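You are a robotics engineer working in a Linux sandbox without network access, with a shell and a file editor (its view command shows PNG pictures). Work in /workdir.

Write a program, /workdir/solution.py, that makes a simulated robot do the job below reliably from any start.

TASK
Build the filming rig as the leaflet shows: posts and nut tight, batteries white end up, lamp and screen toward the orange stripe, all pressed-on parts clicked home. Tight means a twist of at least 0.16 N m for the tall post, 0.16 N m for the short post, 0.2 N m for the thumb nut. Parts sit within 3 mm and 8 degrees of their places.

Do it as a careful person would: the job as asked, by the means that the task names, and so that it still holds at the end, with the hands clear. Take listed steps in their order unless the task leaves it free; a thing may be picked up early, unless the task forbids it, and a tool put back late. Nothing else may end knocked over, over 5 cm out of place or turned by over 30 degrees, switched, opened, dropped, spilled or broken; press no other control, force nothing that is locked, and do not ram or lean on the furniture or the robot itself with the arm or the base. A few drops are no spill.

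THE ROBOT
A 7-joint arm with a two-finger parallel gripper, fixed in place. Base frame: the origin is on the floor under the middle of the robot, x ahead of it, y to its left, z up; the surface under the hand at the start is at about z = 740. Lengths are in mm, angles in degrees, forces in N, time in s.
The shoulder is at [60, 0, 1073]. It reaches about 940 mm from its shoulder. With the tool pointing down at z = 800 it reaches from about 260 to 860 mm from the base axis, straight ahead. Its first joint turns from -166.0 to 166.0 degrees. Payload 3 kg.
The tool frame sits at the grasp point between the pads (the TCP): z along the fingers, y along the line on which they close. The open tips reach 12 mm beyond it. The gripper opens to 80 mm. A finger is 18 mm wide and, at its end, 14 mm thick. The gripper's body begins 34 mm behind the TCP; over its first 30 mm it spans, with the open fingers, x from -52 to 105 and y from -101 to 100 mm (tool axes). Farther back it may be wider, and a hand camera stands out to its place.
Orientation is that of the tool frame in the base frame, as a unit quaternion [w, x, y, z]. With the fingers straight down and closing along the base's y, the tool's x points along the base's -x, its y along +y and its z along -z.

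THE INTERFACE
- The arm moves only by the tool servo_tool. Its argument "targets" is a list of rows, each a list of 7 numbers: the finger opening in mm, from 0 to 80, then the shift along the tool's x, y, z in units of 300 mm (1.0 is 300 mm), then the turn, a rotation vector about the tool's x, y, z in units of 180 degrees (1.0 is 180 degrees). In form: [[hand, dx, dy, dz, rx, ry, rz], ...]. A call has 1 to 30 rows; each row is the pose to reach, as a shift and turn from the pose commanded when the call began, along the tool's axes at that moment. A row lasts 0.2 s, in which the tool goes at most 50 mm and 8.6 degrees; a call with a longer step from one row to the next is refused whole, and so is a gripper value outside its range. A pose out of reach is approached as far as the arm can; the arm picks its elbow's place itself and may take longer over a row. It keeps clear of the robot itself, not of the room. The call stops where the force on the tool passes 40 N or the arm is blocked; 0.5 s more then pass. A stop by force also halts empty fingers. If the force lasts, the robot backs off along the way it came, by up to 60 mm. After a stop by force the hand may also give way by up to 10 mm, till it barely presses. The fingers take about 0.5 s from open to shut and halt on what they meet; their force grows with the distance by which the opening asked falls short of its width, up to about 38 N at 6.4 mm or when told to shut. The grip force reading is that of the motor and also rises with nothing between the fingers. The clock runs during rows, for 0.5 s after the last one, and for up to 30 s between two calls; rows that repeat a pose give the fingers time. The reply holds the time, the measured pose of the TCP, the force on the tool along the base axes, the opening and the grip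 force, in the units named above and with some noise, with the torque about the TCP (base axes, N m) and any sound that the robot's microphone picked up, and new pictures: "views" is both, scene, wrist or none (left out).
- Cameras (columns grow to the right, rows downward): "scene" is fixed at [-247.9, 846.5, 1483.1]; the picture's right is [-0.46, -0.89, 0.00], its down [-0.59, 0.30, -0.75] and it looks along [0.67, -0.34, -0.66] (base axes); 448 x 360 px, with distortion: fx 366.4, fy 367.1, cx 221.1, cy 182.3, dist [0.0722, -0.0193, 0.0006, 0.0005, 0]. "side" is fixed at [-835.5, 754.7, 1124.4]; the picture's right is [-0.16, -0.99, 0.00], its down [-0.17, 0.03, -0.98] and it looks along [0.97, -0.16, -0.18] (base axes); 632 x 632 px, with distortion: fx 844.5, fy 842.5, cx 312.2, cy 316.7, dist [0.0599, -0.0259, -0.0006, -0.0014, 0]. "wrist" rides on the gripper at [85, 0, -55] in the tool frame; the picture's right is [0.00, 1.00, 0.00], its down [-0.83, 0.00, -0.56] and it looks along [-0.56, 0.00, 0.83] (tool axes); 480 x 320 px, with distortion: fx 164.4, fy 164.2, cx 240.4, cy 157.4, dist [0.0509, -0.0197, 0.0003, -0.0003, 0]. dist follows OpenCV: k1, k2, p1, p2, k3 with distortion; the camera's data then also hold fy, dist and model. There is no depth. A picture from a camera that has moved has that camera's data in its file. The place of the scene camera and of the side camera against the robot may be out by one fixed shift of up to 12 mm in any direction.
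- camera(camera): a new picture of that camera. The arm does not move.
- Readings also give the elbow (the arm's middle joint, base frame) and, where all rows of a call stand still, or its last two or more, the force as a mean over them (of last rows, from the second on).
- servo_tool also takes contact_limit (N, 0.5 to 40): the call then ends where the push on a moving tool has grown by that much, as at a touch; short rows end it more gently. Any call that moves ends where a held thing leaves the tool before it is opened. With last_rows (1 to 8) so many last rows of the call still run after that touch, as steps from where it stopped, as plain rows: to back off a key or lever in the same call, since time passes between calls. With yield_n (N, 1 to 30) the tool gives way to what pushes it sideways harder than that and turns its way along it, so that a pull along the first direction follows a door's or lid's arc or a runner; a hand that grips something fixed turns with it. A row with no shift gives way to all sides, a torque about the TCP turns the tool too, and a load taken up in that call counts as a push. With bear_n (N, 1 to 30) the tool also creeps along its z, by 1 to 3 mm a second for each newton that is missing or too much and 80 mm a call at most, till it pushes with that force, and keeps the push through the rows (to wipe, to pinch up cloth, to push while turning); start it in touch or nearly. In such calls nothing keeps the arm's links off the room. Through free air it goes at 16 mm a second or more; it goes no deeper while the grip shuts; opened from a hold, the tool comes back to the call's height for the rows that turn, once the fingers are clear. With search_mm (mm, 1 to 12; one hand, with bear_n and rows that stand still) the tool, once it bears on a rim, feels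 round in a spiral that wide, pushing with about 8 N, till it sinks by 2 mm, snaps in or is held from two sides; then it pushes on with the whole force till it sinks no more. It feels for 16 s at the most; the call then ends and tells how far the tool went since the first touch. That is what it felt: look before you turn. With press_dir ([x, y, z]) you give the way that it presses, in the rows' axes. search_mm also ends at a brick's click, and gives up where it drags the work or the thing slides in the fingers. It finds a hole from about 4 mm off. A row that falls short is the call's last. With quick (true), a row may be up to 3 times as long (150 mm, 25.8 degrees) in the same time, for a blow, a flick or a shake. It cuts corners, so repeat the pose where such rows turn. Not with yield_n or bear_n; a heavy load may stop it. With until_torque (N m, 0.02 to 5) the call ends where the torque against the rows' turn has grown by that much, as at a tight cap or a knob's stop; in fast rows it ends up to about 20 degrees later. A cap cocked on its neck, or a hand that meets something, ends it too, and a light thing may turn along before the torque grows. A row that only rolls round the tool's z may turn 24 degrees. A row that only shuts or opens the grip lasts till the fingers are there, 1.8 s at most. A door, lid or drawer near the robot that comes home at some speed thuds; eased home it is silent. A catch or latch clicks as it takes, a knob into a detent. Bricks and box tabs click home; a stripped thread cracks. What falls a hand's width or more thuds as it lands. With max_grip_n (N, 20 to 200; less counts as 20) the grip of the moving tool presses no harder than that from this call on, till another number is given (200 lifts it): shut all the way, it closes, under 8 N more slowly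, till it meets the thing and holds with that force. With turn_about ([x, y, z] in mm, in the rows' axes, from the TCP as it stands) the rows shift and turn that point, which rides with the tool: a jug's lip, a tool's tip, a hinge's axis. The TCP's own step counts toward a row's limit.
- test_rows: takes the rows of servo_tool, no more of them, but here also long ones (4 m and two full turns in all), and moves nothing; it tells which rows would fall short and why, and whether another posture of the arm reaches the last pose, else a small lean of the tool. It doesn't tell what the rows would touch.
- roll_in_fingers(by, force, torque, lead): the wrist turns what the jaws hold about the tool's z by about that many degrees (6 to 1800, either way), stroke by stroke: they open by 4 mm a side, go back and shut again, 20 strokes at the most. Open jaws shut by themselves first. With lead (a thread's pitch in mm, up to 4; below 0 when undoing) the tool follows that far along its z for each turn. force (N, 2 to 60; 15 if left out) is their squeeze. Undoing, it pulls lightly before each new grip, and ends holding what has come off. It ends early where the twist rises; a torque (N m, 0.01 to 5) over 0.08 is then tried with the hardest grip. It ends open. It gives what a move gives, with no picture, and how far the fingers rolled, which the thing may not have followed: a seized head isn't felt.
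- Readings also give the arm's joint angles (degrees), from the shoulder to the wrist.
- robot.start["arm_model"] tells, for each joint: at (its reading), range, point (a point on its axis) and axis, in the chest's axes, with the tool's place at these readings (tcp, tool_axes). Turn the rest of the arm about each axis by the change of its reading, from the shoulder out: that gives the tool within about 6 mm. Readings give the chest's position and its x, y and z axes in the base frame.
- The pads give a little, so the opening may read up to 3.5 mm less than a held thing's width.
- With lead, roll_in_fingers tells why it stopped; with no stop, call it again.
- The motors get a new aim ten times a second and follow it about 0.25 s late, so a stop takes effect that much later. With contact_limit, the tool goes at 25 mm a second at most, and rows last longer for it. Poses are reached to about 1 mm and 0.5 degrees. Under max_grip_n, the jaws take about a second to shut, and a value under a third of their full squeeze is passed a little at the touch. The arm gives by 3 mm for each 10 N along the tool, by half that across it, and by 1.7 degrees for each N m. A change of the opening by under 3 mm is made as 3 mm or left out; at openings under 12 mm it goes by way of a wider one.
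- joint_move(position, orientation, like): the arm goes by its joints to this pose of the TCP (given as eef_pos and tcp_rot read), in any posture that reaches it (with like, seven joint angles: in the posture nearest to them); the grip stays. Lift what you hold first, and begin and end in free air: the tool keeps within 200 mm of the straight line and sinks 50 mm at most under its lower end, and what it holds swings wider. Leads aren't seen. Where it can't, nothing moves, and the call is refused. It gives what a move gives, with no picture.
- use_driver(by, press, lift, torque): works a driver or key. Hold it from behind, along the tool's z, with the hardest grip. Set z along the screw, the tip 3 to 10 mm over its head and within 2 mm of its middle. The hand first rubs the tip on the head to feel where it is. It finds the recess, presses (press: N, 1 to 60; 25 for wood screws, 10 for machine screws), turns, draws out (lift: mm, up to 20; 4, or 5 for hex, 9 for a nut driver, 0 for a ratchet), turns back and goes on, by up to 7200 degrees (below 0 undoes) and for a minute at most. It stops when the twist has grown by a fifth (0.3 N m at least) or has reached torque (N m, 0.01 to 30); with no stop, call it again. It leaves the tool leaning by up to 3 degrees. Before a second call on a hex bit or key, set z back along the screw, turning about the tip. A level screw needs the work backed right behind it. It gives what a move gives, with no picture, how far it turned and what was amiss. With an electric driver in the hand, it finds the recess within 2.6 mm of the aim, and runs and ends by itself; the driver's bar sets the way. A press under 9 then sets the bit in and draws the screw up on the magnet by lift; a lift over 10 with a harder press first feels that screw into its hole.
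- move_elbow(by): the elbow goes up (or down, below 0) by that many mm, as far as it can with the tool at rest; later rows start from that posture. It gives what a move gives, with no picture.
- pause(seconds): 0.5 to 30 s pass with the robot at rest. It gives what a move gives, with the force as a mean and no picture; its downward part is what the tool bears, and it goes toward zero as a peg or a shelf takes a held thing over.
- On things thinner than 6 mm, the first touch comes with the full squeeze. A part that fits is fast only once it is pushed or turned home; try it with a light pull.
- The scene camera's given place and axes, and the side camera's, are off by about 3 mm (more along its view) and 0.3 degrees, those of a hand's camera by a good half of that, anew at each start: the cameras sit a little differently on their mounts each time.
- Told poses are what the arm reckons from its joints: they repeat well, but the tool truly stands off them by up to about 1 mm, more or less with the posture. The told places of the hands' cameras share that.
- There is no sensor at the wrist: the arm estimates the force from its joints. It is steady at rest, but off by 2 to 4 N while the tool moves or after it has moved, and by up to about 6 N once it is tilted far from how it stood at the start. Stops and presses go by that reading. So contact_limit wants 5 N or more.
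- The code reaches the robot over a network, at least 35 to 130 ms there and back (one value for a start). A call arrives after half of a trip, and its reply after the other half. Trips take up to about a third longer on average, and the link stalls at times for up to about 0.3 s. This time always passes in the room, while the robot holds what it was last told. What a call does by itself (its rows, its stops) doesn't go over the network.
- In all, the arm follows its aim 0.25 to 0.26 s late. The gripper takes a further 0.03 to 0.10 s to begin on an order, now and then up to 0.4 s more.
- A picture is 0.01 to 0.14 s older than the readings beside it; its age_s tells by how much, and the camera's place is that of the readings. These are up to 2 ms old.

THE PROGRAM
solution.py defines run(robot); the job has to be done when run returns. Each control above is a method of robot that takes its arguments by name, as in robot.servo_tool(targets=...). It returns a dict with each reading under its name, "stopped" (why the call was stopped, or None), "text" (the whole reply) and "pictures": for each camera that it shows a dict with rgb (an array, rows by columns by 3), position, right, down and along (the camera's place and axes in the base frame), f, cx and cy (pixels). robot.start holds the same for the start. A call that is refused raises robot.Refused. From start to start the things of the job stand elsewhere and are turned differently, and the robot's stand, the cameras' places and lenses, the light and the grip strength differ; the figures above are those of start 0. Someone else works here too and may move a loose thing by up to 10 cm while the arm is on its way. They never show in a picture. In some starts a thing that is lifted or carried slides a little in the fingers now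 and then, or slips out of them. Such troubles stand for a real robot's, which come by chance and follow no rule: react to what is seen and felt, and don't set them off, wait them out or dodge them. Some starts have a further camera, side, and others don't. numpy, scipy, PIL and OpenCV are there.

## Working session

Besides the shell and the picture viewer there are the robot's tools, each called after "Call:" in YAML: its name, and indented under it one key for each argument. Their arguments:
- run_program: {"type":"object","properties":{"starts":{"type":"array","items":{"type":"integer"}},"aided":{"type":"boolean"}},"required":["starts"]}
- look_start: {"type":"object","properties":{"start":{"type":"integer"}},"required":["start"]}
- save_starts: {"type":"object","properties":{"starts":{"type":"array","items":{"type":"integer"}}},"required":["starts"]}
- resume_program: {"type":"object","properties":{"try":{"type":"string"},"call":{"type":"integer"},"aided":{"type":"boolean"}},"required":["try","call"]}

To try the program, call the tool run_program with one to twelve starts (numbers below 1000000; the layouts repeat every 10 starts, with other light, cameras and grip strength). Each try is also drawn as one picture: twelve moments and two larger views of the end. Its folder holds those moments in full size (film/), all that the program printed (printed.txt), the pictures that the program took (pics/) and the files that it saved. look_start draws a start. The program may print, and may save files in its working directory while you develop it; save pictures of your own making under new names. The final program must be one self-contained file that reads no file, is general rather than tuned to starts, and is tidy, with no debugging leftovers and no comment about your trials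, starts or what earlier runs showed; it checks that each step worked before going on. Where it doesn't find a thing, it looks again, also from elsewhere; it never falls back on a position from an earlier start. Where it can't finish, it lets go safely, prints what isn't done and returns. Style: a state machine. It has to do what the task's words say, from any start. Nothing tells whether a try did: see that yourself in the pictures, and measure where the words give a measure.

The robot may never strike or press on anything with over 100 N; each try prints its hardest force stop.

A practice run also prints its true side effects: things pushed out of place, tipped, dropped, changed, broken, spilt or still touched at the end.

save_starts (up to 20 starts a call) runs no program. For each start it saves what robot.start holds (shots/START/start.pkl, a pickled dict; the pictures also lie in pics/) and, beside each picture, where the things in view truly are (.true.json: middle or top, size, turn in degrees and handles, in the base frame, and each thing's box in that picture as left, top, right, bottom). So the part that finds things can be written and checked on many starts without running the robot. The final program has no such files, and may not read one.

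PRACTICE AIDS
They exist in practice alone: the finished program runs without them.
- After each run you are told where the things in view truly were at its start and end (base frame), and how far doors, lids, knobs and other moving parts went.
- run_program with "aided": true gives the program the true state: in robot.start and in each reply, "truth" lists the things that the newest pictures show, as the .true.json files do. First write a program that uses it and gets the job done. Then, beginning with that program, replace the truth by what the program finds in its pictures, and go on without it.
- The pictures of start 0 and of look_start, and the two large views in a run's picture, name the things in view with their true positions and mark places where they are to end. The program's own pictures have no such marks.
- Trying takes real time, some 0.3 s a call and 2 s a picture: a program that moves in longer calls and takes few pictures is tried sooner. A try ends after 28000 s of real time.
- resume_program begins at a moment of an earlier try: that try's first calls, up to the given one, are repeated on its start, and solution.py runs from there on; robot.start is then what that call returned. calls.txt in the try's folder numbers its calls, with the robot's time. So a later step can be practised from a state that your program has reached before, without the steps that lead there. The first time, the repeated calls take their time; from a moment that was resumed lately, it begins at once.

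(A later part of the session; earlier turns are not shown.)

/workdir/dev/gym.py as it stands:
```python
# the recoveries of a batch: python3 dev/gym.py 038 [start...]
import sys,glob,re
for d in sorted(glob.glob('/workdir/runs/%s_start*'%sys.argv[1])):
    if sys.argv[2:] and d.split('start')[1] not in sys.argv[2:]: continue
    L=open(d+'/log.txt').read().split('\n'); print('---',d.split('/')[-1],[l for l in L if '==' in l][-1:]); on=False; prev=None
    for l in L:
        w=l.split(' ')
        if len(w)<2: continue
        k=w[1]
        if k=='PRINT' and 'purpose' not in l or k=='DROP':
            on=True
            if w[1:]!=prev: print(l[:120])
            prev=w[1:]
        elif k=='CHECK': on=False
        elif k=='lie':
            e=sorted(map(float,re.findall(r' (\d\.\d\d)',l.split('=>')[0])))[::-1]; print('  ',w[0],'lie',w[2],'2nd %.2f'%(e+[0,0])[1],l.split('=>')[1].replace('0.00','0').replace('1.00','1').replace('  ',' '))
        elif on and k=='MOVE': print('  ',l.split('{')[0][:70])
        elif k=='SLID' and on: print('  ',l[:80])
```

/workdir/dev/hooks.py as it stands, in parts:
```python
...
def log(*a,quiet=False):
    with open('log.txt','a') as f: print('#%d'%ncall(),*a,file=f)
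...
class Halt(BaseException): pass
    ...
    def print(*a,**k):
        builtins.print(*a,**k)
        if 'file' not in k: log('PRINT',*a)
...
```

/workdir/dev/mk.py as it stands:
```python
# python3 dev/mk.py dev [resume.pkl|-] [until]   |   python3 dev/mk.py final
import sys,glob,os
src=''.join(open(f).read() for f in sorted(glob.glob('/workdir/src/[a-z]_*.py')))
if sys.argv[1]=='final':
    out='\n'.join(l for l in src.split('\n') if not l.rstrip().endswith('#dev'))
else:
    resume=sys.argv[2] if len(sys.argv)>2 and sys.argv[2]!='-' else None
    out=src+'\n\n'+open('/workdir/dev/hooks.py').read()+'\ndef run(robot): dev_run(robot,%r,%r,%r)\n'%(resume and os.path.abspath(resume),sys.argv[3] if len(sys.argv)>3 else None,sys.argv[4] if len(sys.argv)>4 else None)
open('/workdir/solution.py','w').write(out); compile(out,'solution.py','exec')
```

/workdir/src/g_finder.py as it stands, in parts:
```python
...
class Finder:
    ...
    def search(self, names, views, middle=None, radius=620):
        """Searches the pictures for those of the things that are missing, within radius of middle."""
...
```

```bash
cd /workdir; python3 dev/gym.py 045 114 116 | cut -c1-125 | head -70; grep -n "nothing to screw" -B9 runs/045_start116/log.txt | cut -c1-200
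```

```text
--- 045_start114 ['#580 == PLAN lamp real 842s sim 1594']
#78 DROP tall post row 3 foot 45 w 0.0
   #87 lie tall 2nd 0.52  0.54 up(-0 1 -0) at(402 767 755) ERR(-0.2 0.1 1.9 t90/90)
   #93 lie tall 2nd 0.28  0.33 up(-0 1 -0) at(401 768 755) ERR(-0.5 0.6 1.9 t90/90)
   #93 MOVE NUDGE tall post (0, 0, 0) lean 106 
   #112 lie tall 2nd 0.14  0.14 up(-0 1 0) at(364 754 755) ERR(-15.3 -13.2 1.9 t90/90)
   #120 lie tall 2nd 0.29  0.32 up(-0 1 -0) at(379 767 755) ERR(0.1 0.4 1.9 t90/90)
   #126 lie tall 2nd 0.26  0.27 up(-0 1 -0) at(379 768 755) ERR(-0.1 0.8 1.9 t90/90)
   #126 MOVE NUDGE tall post (0, 0, 0) lean 103 
   #144 lie tall 2nd 0.14  0.16 up(0 1 0) at(352 727 755) ERR(-5.7 -22.1 1.9 t90/90)
   #152 lie tall 2nd 0.26  0.36 up(-0 1 -0) at(357 750 755) ERR(-0.9 0.6 1.9 t90/90)
   #160 lie tall 2nd 0.26  0.32 up(-0 1 -0) at(358 750 755) ERR(-0.4 0.5 1.9 t90/90)
   #160 MOVE TURN tall post (0, 0, 30) lean 98 
   #188 lie tall 2nd 0.28  0.33 up(0 1 -0) at(74 560 755) ERR(-0.2 1.0 1.9 t90/90)
   #188 MOVE TURN tall post (0, 0, 45) lean 75 
   #213 lie tall 2nd 0.03  0.43 up(0 -0 1) at(74 518 778) ERR(-0.7 0.4 2.3)
   #213 MOVE MOUNT tall post (0, 0, 47) lean 0 
#267 DROP short post row 3 foot 43 w 0.0
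   #278 lie short 2nd 0.32  0.33 up(-0 1 -0) at(528 457 755) ERR(-1.1 0.8 1.9 t90/90)
   #286 lie short 2nd 0.27  0.35 up(-0 1 -0) at(528 457 755) ERR(-0.9 1.1 1.9 t90/90)
   #286 MOVE TURN short post (0, 0, 16) lean 83 
   #314 lie short 2nd 0.21  0.32 up(-0 1 -0) at(241 445 755) ERR(-0.6 1.1 1.9 t90/90)
   #314 MOVE TURN short post (0, 0, 24) lean 60 
#324 PRINT short post, grip: the fingers met something on their way to the short post
   #339 lie short 2nd 0.19  0.31 up(0 1 -0) at(241 445 755) ERR(-0.5 0.9 1.9 t90/90)
   #339 MOVE TURN short post (0, 0, 24) lean 67 
   #364 lie short 2nd 0.08  0.35 up(-0 0 1) at(82 521 766) ERR(-0.7 0.2 1.8)
   #364 MOVE MOUNT short post (0, 0, 23) lean 0 
#448 DROP nut row 2 foot 60 w 0.0
   #460 lie nut 2nd 0.46  0.58 up(0 -0 1) at(345 518 751) ERR(0.1 0.5 2.0)
   #468 lie nut 2nd 0.38  0.45 up(-0 0 1) at(345 517 751) ERR(-0.0 0.5 2.0)
   #468 MOVE MOUNT nut (0, 0, 15.5) lean 0 
#580 PRINT halted
--- 045_start116 ['#624 == PLAN lamp real 854s sim 1608']
#72 DROP tall post row 0 foot 36 w 0.0
   #83 lie tall 2nd 0.17  0.58 up(-0 -0 1) at(262 747 777) ERR(1.2 -0.1 1.1)
   #91 lie tall 2nd 0.07  0.48 up(-0 -0 1) at(262 747 777) ERR(0.9 -0.3 1.1)
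   #91 MOVE MOUNT tall post (0, 0, 47) lean 8 
#156 DROP short post row 1 foot 43 w 0.0
   #168 lie short 2nd 0.12  0.42 up(0 -0 1) at(619 410 765) ERR(0.8 -0.6 0.6)
   #176 lie short 2nd 0.09  0.36 up(-0 -0 1) at(619 411 765) ERR(0.8 -0.5 0.6)
   #176 MOVE MOUNT short post (0, 0, 23) lean 0 
#209 PRINT short post, screw: there was nothing to screw down
   #223 lie short 2nd 0.39  0.41 up(0 1 -0) at(636 470 765) ERR(0.8 -0.0 1.0 t90/90)
   #231 lie short 2nd 0.37  0.38 up(0.01 1 -0.03) at(636 470 764) ERR(1.0 -0.3 0.4 t90/92)
   #231 MOVE TURN short post (0, 0, 24) lean 82 
   #260 lie short 2nd 0.12  0.40 up(0 1 -0) at(521 191 754) ERR(0.1 -0.3 0.8 t90/90)
   #260 MOVE TURN short post (0, 0, 24) lean 60 
   #287 lie short 2nd 0.07  0.39 up(-0 0 1) at(508 183 765) ERR(0.5 0.3 0.6)
   #287 MOVE MOUNT short post (0, 0, 23) lean 0 
#370 DROP nut row 4 foot 60 w 0.0
   #382 lie nut 2nd 0.48  0.49 up(-0 1 0) at(254 521 753) ERR(0.6 0.5 1.0 t90/90)
   #390 lie nut 2nd 0.34  0.36 up(0 1 0) at(253 521 753) ERR(-0.4 0.3 1.0 t90/90)
   #390 MOVE PARK cover (0, 0, 17.5) lean 0 
   #402 MOVE TURN nut (0, 0, 5) lean 82 
   #431 lie nut 2nd 0.37  0.37 up(-0 1 0) at(325 399 753) ERR(1.0 0.5 1.0 t90/90)
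   #431 MOVE TURN nut (0, 0, 13) lean 60 
   #460 lie nut 2nd 0.34  0.49 up(-0 0 1) at(325 398 750) ERR(1.6 0.1 0.8)
   #460 MOVE MOUNT nut (0, 0, 15.5) lean 0 
#470 PRINT nut, carry: the arm was stopped on its way: stopped in row 5: the held thing left the tool; the commanded pos
   #482 lie nut 2nd 0.49  0.57 up(0 1 -0) at(348 352 753) ERR(1.3 0.0 1.0 t88/90)
   #490 lie nut 2nd 0.37  0.48 up(0 1 0) at(348 352 753) ERR(1.4 -0.3 1.0 t88/90)
   #490 MOVE TURN nut (0, 0, 13) lean 38 
   #516 lie nut 2nd 0.38  0.51 up(-0 0 1) at(316 407 750) ERR(1.2 -0.2 0.8)
   #516 MOVE MOUNT nut (0, 0, 17.5) lean 0 
#624 PRINT halted
53-#176 lie short post 245 (618 410 r40) 0.36 0.02 0.00 0.03 0.00 0.00 0.00 0.00 0.03 0.05 0.03 0.03 0.00 0.06 0.04 0.05 0.09 0.02 0.02 0.04 0.00 0.00 0.00 0.00 => 0.36 up(-0.00 -0.00 1.00) at(619 411
54-#176 MOVE MOUNT short post (0, 0, 23) lean 0 {}
55-#178 refit short post s0.58 n169 c0.83 d(-0.1 -0.2 0.0|0.0 -0.0 -0.0) ERR(0.7 -0.7 0.6)
56-#184 gripped 25.0 [ 0.  -0.3 -0.1] [1. 1. 2.]
57-#187 held short post s0.30 n117 c0.92 d(-0.0 0.4 20.1|-0.0 0.0 -0.0) s0 0.23 c0 0.44 w23.9 ERR(3.3 2.8 19.4 t26/0) ERR(3.0 3.1 -0.6 t26/0)
58-#187 refit plate s0.57 n232 c0.65 d(-0.3 0.1 -0.0|-0.0 0.0 0.1) ERR(0.7 -0.1 1.7 y0.3)
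59-#193 lowered [ 0.5 -0.6  9.6] [-0.  1.  2.]
60-#195 lowered [-0.9  1.7  7.8] [-1.  0.  2.]
61-#197 lowered [ 1.3 -3.7  0.6] [-1.  2.  3.]
62:#209 PRINT short post, screw: there was nothing to screw down
```

```bash
cd /workdir; python3 - <<'E'
import glob,re,collections
lifts=collections.Counter(); ev=[]
for f in sorted(glob.glob('runs/0[234]*/log.txt')):
    k=0; L=open(f).read().split('\n'); cur=None; seen=set()
    for l in L:
        m=re.match(r'#\d+ MOVE (\w+) ([a-z ]+?) \(',l)
        if m: cur=m[2]; kind=m[1]
        if ' gripped ' in l and cur and kind in('MOUNT','PARK','TURN'): k+=1; lifts[cur]+=1
        m=re.search(r'held .*?ERR\((\S+) (\S+) ([-\d.]+)',l)
        if m and abs(float(m[3]))>3.5 and (k,'s') not in seen: seen.add((k,'s')); ev.append((f[5:-8].replace('start',''),k,cur,'slide %.0f'%float(m[3])))
        if ('left the tool' in l or 'left the fingers' in l) and (k,'o') not in seen: seen.add((k,'o')); ev.append((f[5:-8].replace('start',''),k,cur,'OUT'))
print(dict(lifts))
for e in ev: print(*e,end='; ')
E
```

```text
{'tall post': 97, 'short post': 89, 'cradle': 63, 'nut': 86, 'lamp': 45, 'holder': 42, 'left battery': 43, 'right battery': 35, 'filter': 36, 'cover': 44, 'phone': 32, 'microphone': 29, 'windscreen': 38, 'clamp': 36}
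027_7 1 tall post slide 4; 034_40 1 tall post OUT; 034_42 6 lamp OUT; 034_48 2 short post OUT; 038_50 3 tall post slide -12; 038_52 4 short post slide -4; 038_52 12 holder OUT; 038_52 21 filter slide 4; 038_52 22 filter slide 7; 038_52 23 filter slide 4; 038_59 4 nut OUT; 038_59 9 right battery slide 7; 039_63 14 clamp slide 4; 039_65 2 short post slide 19; 040_76 4 nut OUT; 042_81 0 plate OUT; 042_81 10 filter slide 5; 042_84 12 phone slide 13; 042_89 2 short post OUT; 043_92 4 tall post OUT; 043_92 5 tall post slide 20; 043_95 15 left battery OUT; 045_116 4 short post slide 19; 045_116 12 nut OUT; 
```

```bash
cd /workdir; python3 dev/mk.py dev - - "right battery,filter,cover,microphone,windscreen,clamp"
```

```text
(no output)
```

Call:
run_program:
  starts: [120,121,122,123,124,125,127,128]
  aided: true

```text
start 120: the program ran to its end; ended at 2489 s after 889 calls; force stops 0; side effects: none; picture: runs/046_start120/film.png
truly, at the start (base frame, mm): rig plate middle [494.0, 590.0, 757.0], turned -41.0 degrees; phone cradle middle [188.0, 840.0, 788.0], turned -18.0 degrees; smartphone middle [778.0, 441.0, 781.0], turned -46.0 degrees; microphone middle [746.0, 340.0, 795.0], turned -46.0 degrees; lamp filter middle [744.0, 407.0, 790.0], turned -46.0 degrees; battery middle [670.0, 419.0, 770.0], turned -46.0 degrees; battery middle [704.0, 383.0, 770.0], turned -46.0 degrees; tall post middle [308.0, 758.0, 776.0], turned 128.0 degrees; short post middle [467.0, 385.0, 764.0], turned 115.0 degrees; thumb nut middle [343.0, 506.0, 749.0], turned 169.0 degrees; video lamp middle [348.0, 834.0, 777.0], turned -63.0 degrees; battery cover middle [249.0, 557.0, 749.0], turned -57.0 degrees; top clamp middle [423.0, 461.0, 751.0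], turned -35.0 degrees; microphone holder middle [566.0, 308.0, 762.0], turned -35.0 degrees; windscreen middle [698.0, 268.0, 762.0], turned -76.0 degrees
truly, at the end (base frame, mm): rig plate middle [494.0, 590.0, 757.0], turned -41.0 degrees; phone cradle middle [492.0, 587.0, 799.0], turned -40.0 degrees; smartphone middle [714.0, 436.0, 781.0], turned -28.0 degrees; microphone middle [714.0, 330.0, 795.0], turned -28.0 degrees; lamp filter middle [365.0, 571.0, 750.0], turned -42.0 degrees; battery middle [388.0, 699.0, 873.0], turned -14.0 degrees; battery middle [413.0, 677.0, 873.0], turned -42.0 degrees; tall post middle [398.0, 685.0, 788.0], turned 119.0 degrees; short post middle [602.0, 509.0, 775.0], turned 121.0 degrees; thumb nut middle [479.0, 573.0, 772.0], turned -73.0 degrees; video lamp middle [396.0, 683.0, 849.0], turned -41.0 degrees; battery cover middle [249.0, 557.0, 749.0], turned -57.0 degrees; top clamp middle [423.0, 461.0, 751.0], turned -35.0 degrees; microphone holder middle [602.0, 509.0, 809.0], turned -17.0 degrees; windscreen middle [698.0, 268.0, 762.0], turned -76.0 degrees; leaflet middle [645.0, 774.0, 873.0], turned -45.0 degrees
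right battery, carry: dropped on purpose
filter, carry: dropped on purpose
filter, plan: no way to go on was found
filter, plan: no way to go on was found
filter, plan: no way to go on was found
filter, plan: no way to go on was found
filter, plan: no way to go on was found
filter, plan: no way to go on was found
Not done: filter, cover, phone, microphone, windscreen, clamp

start 121: the program ran to its end; ended at 2127 s after 848 calls; force stops 0; side effects: none; picture: runs/046_start121/film.png
truly, at the start (base frame, mm): rig plate middle [515.0, 620.0, 757.0], turned -61.0 degrees; phone cradle middle [151.0, 801.0, 788.0], turned -86.0 degrees; smartphone middle [813.0, 439.0, 781.0], turned -51.0 degrees; microphone middle [772.0, 342.0, 795.0], turned -51.0 degrees; lamp filter middle [775.0, 409.0, 790.0], turned -51.0 degrees; battery middle [703.0, 427.0, 770.0], turned -51.0 degrees; battery middle [734.0, 388.0, 770.0], turned -51.0 degrees; tall post middle [252.0, 750.0, 776.0], turned 121.0 degrees; short post middle [422.0, 368.0, 764.0], turned 156.0 degrees; thumb nut middle [331.0, 487.0, 749.0], turned 156.0 degrees; video lamp middle [378.0, 834.0, 777.0], turned -52.0 degrees; battery cover middle [201.0, 653.0, 749.0], turned -44.0 degrees; top clamp middle [431.0, 498.0, 751.0], turned -63.0 degrees; microphone holder middle [605.0, 401.0, 762.0], turned -29.0 degrees; windscreen middle [710.0, 293.0, 762.0], turned -10.0 degrees; parts block middle [775.0, 409.0, 752.0], turned -51.0 degrees
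truly, at the end (base frame, mm): rig plate middle [504.0, 588.0, 757.0], turned -51.0 degrees; phone cradle middle [502.0, 587.0, 799.0], turned -50.0 degrees; smartphone middle [520.0, 601.0, 798.0], turned -51.0 degrees; microphone middle [596.0, 490.0, 855.0], turned 42.0 degrees; lamp filter middle [409.0, 685.0, 861.0], turned 129.0 degrees; battery middle [419.0, 714.0, 873.0], turned 38.0 degrees; battery middle [439.0, 689.0, 873.0], turned -107.0 degrees; tall post middle [426.0, 699.0, 788.0], turned 104.0 degrees; short post middle [597.0, 490.0, 775.0], turned 151.0 degrees; thumb nut middle [487.0, 574.0, 772.0], turned -108.0 degrees; video lamp middle [423.0, 697.0, 849.0], turned -51.0 degrees; battery cover middle [429.0, 702.0, 896.0], turned 130.0 degrees; top clamp middle [522.0, 604.0, 838.0], turned -51.0 degrees; microphone holder middle [597.0, 490.0, 809.0], turned -20.0 degrees; windscreen middle [596.0, 490.0, 899.0], turned 17.0 degrees; parts block middle [768.0, 408.0, 752.0], turned -50.0 degrees
left battery, carry: dropped on purpose
right battery, carry: dropped on purpose
filter, carry: dropped on purpose
cover, carry: dropped on purpose
microphone, carry: dropped on purpose
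clamp, carry: dropped on purpose
The rig is built.

start 122: the program ran to its end; ended at 2366 s after 827 calls; force stops 0; side effects: none; picture: runs/046_start122/film.png
truly, at the start (base frame, mm): rig plate middle [473.0, 589.0, 757.0], turned -43.0 degrees; phone cradle middle [172.0, 745.0, 788.0], turned -71.0 degrees; smartphone middle [743.0, 474.0, 781.0], turned -42.0 degrees; microphone middle [717.0, 372.0, 795.0], turned -42.0 degrees; lamp filter middle [710.0, 438.0, 790.0], turned -42.0 degrees; battery middle [636.0, 446.0, 770.0], turned -42.0 degrees; battery middle [673.0, 412.0, 770.0], turned -42.0 degrees; tall post middle [452.0, 772.0, 776.0], turned 120.0 degrees; short post middle [563.0, 322.0, 764.0], turned 105.0 degrees; thumb nut middle [323.0, 544.0, 749.0], turned 131.0 degrees; video lamp middle [353.0, 820.0, 777.0], turned -59.0 degrees; battery cover middle [278.0, 792.0, 749.0], turned -25.0 degrees; top clamp middle [412.0, 458.0, 751.0], turned -47.0 degrees; microphone holder middle [632.0, 339.0, 762.0], turned -32.0 degrees; windscreen middle [668.0, 204.0, 762.0], turned -49.0 degrees
truly, at the end (base frame, mm): rig plate middle [474.0, 588.0, 757.0], turned -43.0 degrees; phone cradle middle [472.0, 585.0, 799.0], turned -43.0 degrees; smartphone middle [699.0, 444.0, 781.0], turned -42.0 degrees; microphone middle [673.0, 341.0, 795.0], turned -42.0 degrees; lamp filter middle [366.0, 670.0, 861.0], turned 137.0 degrees; battery middle [372.0, 700.0, 873.0], turned 79.0 degrees; battery middle [395.0, 679.0, 873.0], turned -93.0 degrees; tall post middle [381.0, 686.0, 788.0], turned 95.0 degrees; short post middle [580.0, 504.0, 775.0], turned 123.0 degrees; thumb nut middle [459.0,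 571.0, 772.0], turned -109.0 degrees; video lamp middle [378.0, 684.0, 849.0], turned -43.0 degrees; battery cover middle [136.0, 735.0, 749.0], turned -35.0 degrees; top clamp middle [412.0, 458.0, 751.0], turned -47.0 degrees; microphone holder middle [580.0, 504.0, 809.0], turned -16.0 degrees; windscreen middle [668.0, 204.0, 762.0], turned -49.0 degrees
lamp, carry: dropped on purpose
right battery, carry: dropped on purpose
filter, carry: dropped on purpose
cover, insert: the cover did not go in
cover, insert: the cover did not go in
cover, insert: the cover did not go in
cover, insert: the cover did not go in
cover, insert: the cover did not go in
cover, insert: the cover did not go in
cover, insert: the cover did not go in
Not done: cover, phone, microphone, windscreen, clamp

start 123: the program ran to its end; ended at 2354 s after 960 calls; force stops 0; side effects: none; picture: runs/046_start123/film.png
truly, at the start (base frame, mm): rig plate middle [511.0, 604.0, 757.0], turned -39.0 degrees; phone cradle middle [233.0, 826.0, 788.0], turned -95.0 degrees; smartphone middle [817.0, 451.0, 781.0], turned -53.0 degrees; microphone middle [773.0, 355.0, 795.0], turned -53.0 degrees; lamp filter middle [779.0, 422.0, 790.0], turned -53.0 degrees; battery middle [706.0, 443.0, 770.0], turned -53.0 degrees; battery middle [737.0, 403.0, 770.0], turned -53.0 degrees; tall post middle [291.0, 740.0, 776.0], turned 133.0 degrees; short post middle [510.0, 305.0, 764.0], turned 115.0 degrees; thumb nut middle [322.0, 546.0, 749.0], turned 145.0 degrees; video lamp middle [381.0, 827.0, 777.0], turned -19.0 degrees; battery cover middle [327.0, 615.0, 749.0], turned -52.0 degrees; top clamp middle [387.0, 520.0, 751.0], turned -34.0 degrees; microphone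 holder middle [540.0, 404.0, 762.0], turned -70.0 degrees; windscreen middle [613.0, 359.0, 762.0], turned -83.0 degrees
truly, at the end (base frame, mm): rig plate middle [511.0, 603.0, 757.0], turned -39.0 degrees; phone cradle middle [509.0, 601.0, 799.0], turned -39.0 degrees; smartphone middle [523.0, 619.0, 798.0], turned -39.0 degrees; microphone middle [622.0, 526.0, 855.0], turned -101.0 degrees; lamp filter middle [398.0, 678.0, 861.0], turned 141.0 degrees; battery middle [403.0, 709.0, 873.0], turned 6.0 degrees; battery middle [427.0, 688.0, 873.0], turned 171.0 degrees; tall post middle [412.0, 696.0, 788.0], turned 126.0 degrees; short post middle [622.0, 526.0, 775.0], turned 124.0 degrees; thumb nut middle [497.0, 586.0, 772.0], turned -93.0 degrees; video lamp middle [410.0, 693.0, 849.0], turned -39.0 degrees; battery cover middle [415.0, 699.0, 896.0], turned -39.0 degrees; top clamp middle [526.0, 622.0, 838.0], turned -39.0 degrees; microphone holder middle [622.0, 526.0, 809.0], turned -79.0 degrees; windscreen middle [622.0, 526.0, 899.0], turned -70.0 degrees; parts block middle [783.0, 405.0, 752.0], turned -53.0 degrees
right battery, carry: dropped on purpose
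filter, carry: dropped on purpose
filter, insert: the filter did not go in
filter, put_back: the arm was stopped on its way: stopped in row 25: the held thing left the tool; the commanded pose is now the measured one
cover, carry: dropped on purpose
microphone, carry: dropped on purpose
windscreen, carry: dropped on purpose
clamp, carry: dropped on purpose
The rig is built.

start 124: the program ran to its end; ended at 2508 s after 865 calls; force stops 0; side effects: none; picture: runs/046_start124/film.png
truly, at the start (base frame, mm): rig plate middle [530.0, 577.0, 757.0], turned -40.0 degrees; phone cradle middle [183.0, 769.0, 788.0], turned -78.0 degrees; smartphone middle [788.0, 418.0, 781.0], turned -56.0 degrees; microphone middle [739.0, 324.0, 795.0], turned -56.0 degrees; lamp filter middle [748.0, 391.0, 790.0], turned -56.0 degrees; battery middle [677.0, 415.0, 770.0], turned -56.0 degrees; battery middle [705.0, 374.0, 770.0], turned -56.0 degrees; tall post middle [426.0, 786.0, 776.0], turned 131.0 degrees; short post middle [477.0, 420.0, 764.0], turned 170.0 degrees; thumb nut middle [332.0, 511.0, 749.0], turned 136.0 degrees; video lamp middle [353.0, 835.0, 777.0], turned -21.0 degrees; battery cover middle [353.0, 725.0, 749.0], turned -39.0 degrees; top clamp middle [431.0, 455.0, 751.0], turned -77.0 degrees; microphone holder middle [482.0, 351.0, 762.0], turned -61.0 degrees; windscreen middle [572.0, 229.0, 762.0], turned -36.0 degrees
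truly, at the end (base frame, mm): rig plate middle [529.0, 576.0, 757.0], turned -39.0 degrees; phone cradle middle [528.0, 574.0, 799.0], turned -39.0 degrees; smartphone middle [729.0, 392.0, 781.0], turned -52.0 degrees; microphone middle [687.0, 295.0, 795.0], turned -51.0 degrees; lamp filter middle [486.0, 616.0, 784.0], turned 51.0 degrees; battery middle [421.0, 682.0, 873.0], turned 51.0 degrees; battery middle [446.0, 662.0, 873.0], turned 41.0 degrees; tall post middle [431.0, 669.0, 788.0], turned 109.0 degrees; short post middle [640.0, 498.0, 775.0], turned -167.0 degrees; thumb nut middle [515.0, 559.0, 772.0], turned -101.0 degrees; video lamp middle [429.0, 667.0, 849.0], turned -39.0 degrees; battery cover middle [252.0, 632.0, 749.0], turned -33.0 degrees; top clamp middle [431.0, 455.0, 751.0], turned -77.0 degrees; microphone holder middle [640.0, 498.0, 809.0], turned -71.0 degrees; windscreen middle [572.0, 229.0, 762.0], turned -36.0 degrees; leaflet middle [672.0, 776.0, 873.0], turned -48.0 degrees
tall post, carry: dropped on purpose
right battery, carry: dropped on purpose
filter, carry: dropped on purpose
filter, plan: not found: filter
filter, plan: not found: filter
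filter, grip: the fingers did not get the filter
filter, plan: no way to go on was found
filter, plan: no way to go on was found
filter, plan: no way to go on was found
Not done: filter, cover, phone, microphone, windscreen, clamp

start 125: the program ran to its end; ended at 2247 s after 911 calls; force stops 0; side effects: none; picture: runs/046_start125/film.png
truly, at the start (base frame, mm): rig plate middle [508.0, 594.0, 757.0], turned -52.0 degrees; phone cradle middle [193.0, 822.0, 788.0], turned -55.0 degrees; smartphone middle [810.0, 438.0, 781.0], turned -38.0 degrees; microphone middle [792.0, 334.0, 795.0], turned -38.0 degrees; lamp filter middle [780.0, 400.0, 790.0], turned -38.0 degrees; battery middle [705.0, 401.0, 770.0], turned -38.0 degrees; battery middle [745.0, 371.0, 770.0], turned -38.0 degrees; tall post middle [315.0, 687.0, 776.0], turned 123.0 degrees; short post middle [552.0, 375.0, 764.0], turned 145.0 degrees; thumb nut middle [325.0, 550.0, 749.0], turned 155.0 degrees; video lamp middle [355.0, 826.0, 777.0], turned -34.0 degrees; battery cover middle [211.0, 642.0, 749.0], turned -45.0 degrees; top clamp middle [431.0, 485.0, 751.0], turned -46.0 degrees; microphone holder middle [453.0, 328.0, 762.0], turned -34.0 degrees; windscreen middle [641.0, 189.0, 762.0], turned -48.0 degrees
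truly, at the end (base frame, mm): rig plate middle [518.0, 570.0, 757.0], turned -51.0 degrees; phone cradle middle [516.0, 569.0, 799.0], turned -51.0 degrees; smartphone middle [533.0, 584.0, 798.0], turned -51.0 degrees; microphone middle [611.0, 472.0, 855.0], turned 41.0 degrees; lamp filter middle [424.0, 667.0, 861.0], turned -51.0 degrees; battery middle [434.0, 696.0, 873.0], turned -6.0 degrees; battery middle [453.0, 671.0, 873.0], turned -149.0 degrees; tall post middle [440.0, 681.0, 788.0], turned 103.0 degrees; short post middle [611.0, 472.0, 775.0], turned 172.0 degrees; thumb nut middle [501.0, 556.0, 772.0], turned -92.0 degrees; video lamp middle [437.0, 678.0, 849.0], turned -51.0 degrees; battery cover middle [443.0, 683.0, 896.0], turned 129.0 degrees; top clamp middle [536.0, 586.0, 838.0], turned -51.0 degrees; microphone holder middle [611.0, 472.0, 809.0], turned -40.0 degrees; windscreen middle [611.0, 472.0, 899.0], turned -24.0 degrees; parts block middle [772.0, 398.0, 752.0], turned -37.0 degrees
right battery, carry: dropped on purpose
right battery, carry: the arm was stopped on its way: stopped in row 8: the held thing left the tool; the commanded pose is now the measured one
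filter, carry: dropped on purpose
filter, carry: the arm was stopped on its way: stopped in row 7: the held thing left the tool; the commanded pose is now the measured one
cover, carry: dropped on purpose
microphone, carry: dropped on purpose
windscreen, carry: dropped on purpose
clamp, carry: dropped on purpose
The rig is built.

start 127: the program ran to its end; ended at 1461 s after 516 calls; force stops 0; side effects: none; picture: runs/046_start127/film.png
truly, at the start (base frame, mm): rig plate middle [660.0, 150.0, 757.0], turned -90.0 degrees; phone cradle middle [604.0, 525.0, 788.0], turned -86.0 degrees; smartphone middle [805.0, -193.0, 781.0], turned -59.0 degrees; microphone middle [751.0, -284.0, 795.0], turned -59.0 degrees; lamp filter middle [763.0, -218.0, 790.0], turned -59.0 degrees; battery middle [694.0, -190.0, 770.0], turned -59.0 degrees; battery middle [720.0, -233.0, 770.0], turned -59.0 degrees; tall post middle [602.0, 363.0, 776.0], turned 99.0 degrees; short post middle [386.0, 18.0, 764.0], turned 84.0 degrees; thumb nut middle [475.0, 265.0, 749.0], turned 78.0 degrees; video lamp middle [675.0, 384.0, 777.0], turned -106.0 degrees; battery cover middle [497.0, 347.0, 749.0], turned -123.0 degrees; top clamp middle [542.0, 236.0, 751.0], turned -107.0 degrees; microphone holder middle [536.0, -109.0, 762.0], turned -85.0 degrees; windscreen middle [410.0, -151.0, 762.0], turned -70.0 degrees; leaflet middle [858.0, 162.0, 873.0], turned -92.0 degrees
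truly, at the end (base frame, mm): rig plate middle [660.0, 150.0, 757.0], turned -90.0 degrees; phone cradle middle [657.0, 150.0, 799.0], turned -90.0 degrees; smartphone middle [805.0, -193.0, 781.0], turned -59.0 degrees; microphone middle [751.0, -284.0, 795.0], turned -59.0 degrees; lamp filter middle [750.0, 16.0, 765.0], turned -2.0 degrees; battery middle [673.0, 301.0, 873.0], turned -15.0 degrees; battery middle [673.0, 269.0, 873.0], turned -51.0 degrees; tall post middle [669.0, 285.0, 788.0], turned 99.0 degrees; short post middle [670.0, 15.0, 775.0], turned 86.0 degrees; thumb nut middle [638.0, 150.0, 772.0], turned -178.0 degrees; video lamp middle [666.0, 285.0, 849.0], turned -90.0 degrees; battery cover middle [497.0, 347.0, 749.0], turned -123.0 degrees; top clamp middle [542.0, 236.0, 751.0], turned -107.0 degrees; microphone holder middle [670.0, 15.0, 809.0], turned -71.0 degrees; windscreen middle [410.0, -151.0, 762.0], turned -70.0 degrees; leaflet middle [858.0, 162.0, 873.0], turned -92.0 degrees
right battery, carry: dropped on purpose
filter, carry: dropped on purpose
filter, plan: no way to go on was found
filter, plan: no way to go on was found
filter, plan: no way to go on was found
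filter, plan: no way to go on was found
filter, plan: no way to go on was found
filter, plan: no way to go on was found
Not done: filter, cover, phone, microphone, windscreen, clamp

start 128: the program ran to its end; ended at 3543 s after 1356 calls; force stops 0; side effects: none; picture: runs/046_start128/film.png
truly, at the start (base frame, mm): rig plate middle [507.0, 581.0, 757.0], turned -39.0 degrees; phone cradle middle [277.0, 845.0, 788.0], turned -39.0 degrees; smartphone middle [792.0, 447.0, 781.0], turned -43.0 degrees; microphone middle [765.0, 345.0, 795.0], turned -43.0 degrees; lamp filter middle [759.0, 412.0, 790.0], turned -43.0 degrees; battery middle [685.0, 420.0, 770.0], turned -43.0 degrees; battery middle [721.0, 386.0, 770.0], turned -43.0 degrees; tall post middle [340.0, 701.0, 776.0], turned 127.0 degrees; short post middle [472.0, 318.0, 764.0], turned 106.0 degrees; thumb nut middle [311.0, 541.0, 749.0], turned 99.0 degrees; video lamp middle [368.0, 794.0, 777.0], turned -49.0 degrees; battery cover middle [269.0, 594.0, 749.0], turned -56.0 degrees; top clamp middle [471.0, 445.0, 751.0], turned -64.0 degrees; microphone holder middle [592.0, 298.0, 762.0], turned -31.0 degrees; windscreen middle [652.0, 335.0, 762.0], turned -62.0 degrees
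truly, at the end (base frame, mm): rig plate middle [506.0, 581.0, 757.0], turned -39.0 degrees; phone cradle middle [504.0, 579.0, 799.0], turned -39.0 degrees; smartphone middle [519.0, 597.0, 798.0], turned -39.0 degrees; microphone middle [616.0, 504.0, 855.0], turned 20.0 degrees; lamp filter middle [393.0, 658.0, 861.0], turned -39.0 degrees; battery middle [398.0, 689.0, 873.0], turned 50.0 degrees; battery middle [422.0, 668.0, 873.0], turned 39.0 degrees; tall post middle [408.0, 675.0, 788.0], turned 120.0 degrees; short post middle [616.0, 504.0, 775.0], turned 97.0 degrees; thumb nut middle [492.0, 564.0, 772.0], turned -151.0 degrees; video lamp middle [405.0, 672.0, 849.0], turned -39.0 degrees; battery cover middle [410.0, 678.0, 896.0], turned -38.0 degrees; top clamp middle [521.0, 600.0, 838.0], turned -39.0 degrees; microphone holder middle [616.0, 504.0, 809.0], turned -26.0 degrees; windscreen middle [616.0, 504.0, 899.0], turned -58.0 degrees; parts block middle [746.0, 415.0, 752.0], turned -42.0 degrees
left battery, carry: dropped on purpose
right battery, carry: dropped on purpose
filter, carry: dropped on purpose
filter, grip: the fingers met something on their way to the filter
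filter, grip: the fingers met something on their way to the filter
filter, grip: the fingers met something on their way to the filter
filter, grip: the fingers met something on their way to the filter
cover, carry: dropped on purpose
microphone, carry: dropped on purpose
microphone, plan: not found: microphone
microphone, plan: not found: microphone
clamp, carry: dropped on purpose
The rig is built.
```

```bash
cd /workdir; ls; wc -l src/*.py; ls runs 2>/dev/null | tail -5; ls -d */ 
```

```text
dev
pics
runs
shots
solution.py
src
start0
   250 src/a_geometry.py
   153 src/b_parts.py
   346 src/c_vision.py
    78 src/d_search.py
   174 src/e_arm.py
   217 src/f_bench.py
   272 src/g_finder.py
   344 src/h_planner.py
   404 src/i_builder.py
  2238 total
046_start123
046_start124
046_start125
046_start127
046_start128
dev/
pics/
runs/
shots/
src/
start0/
```

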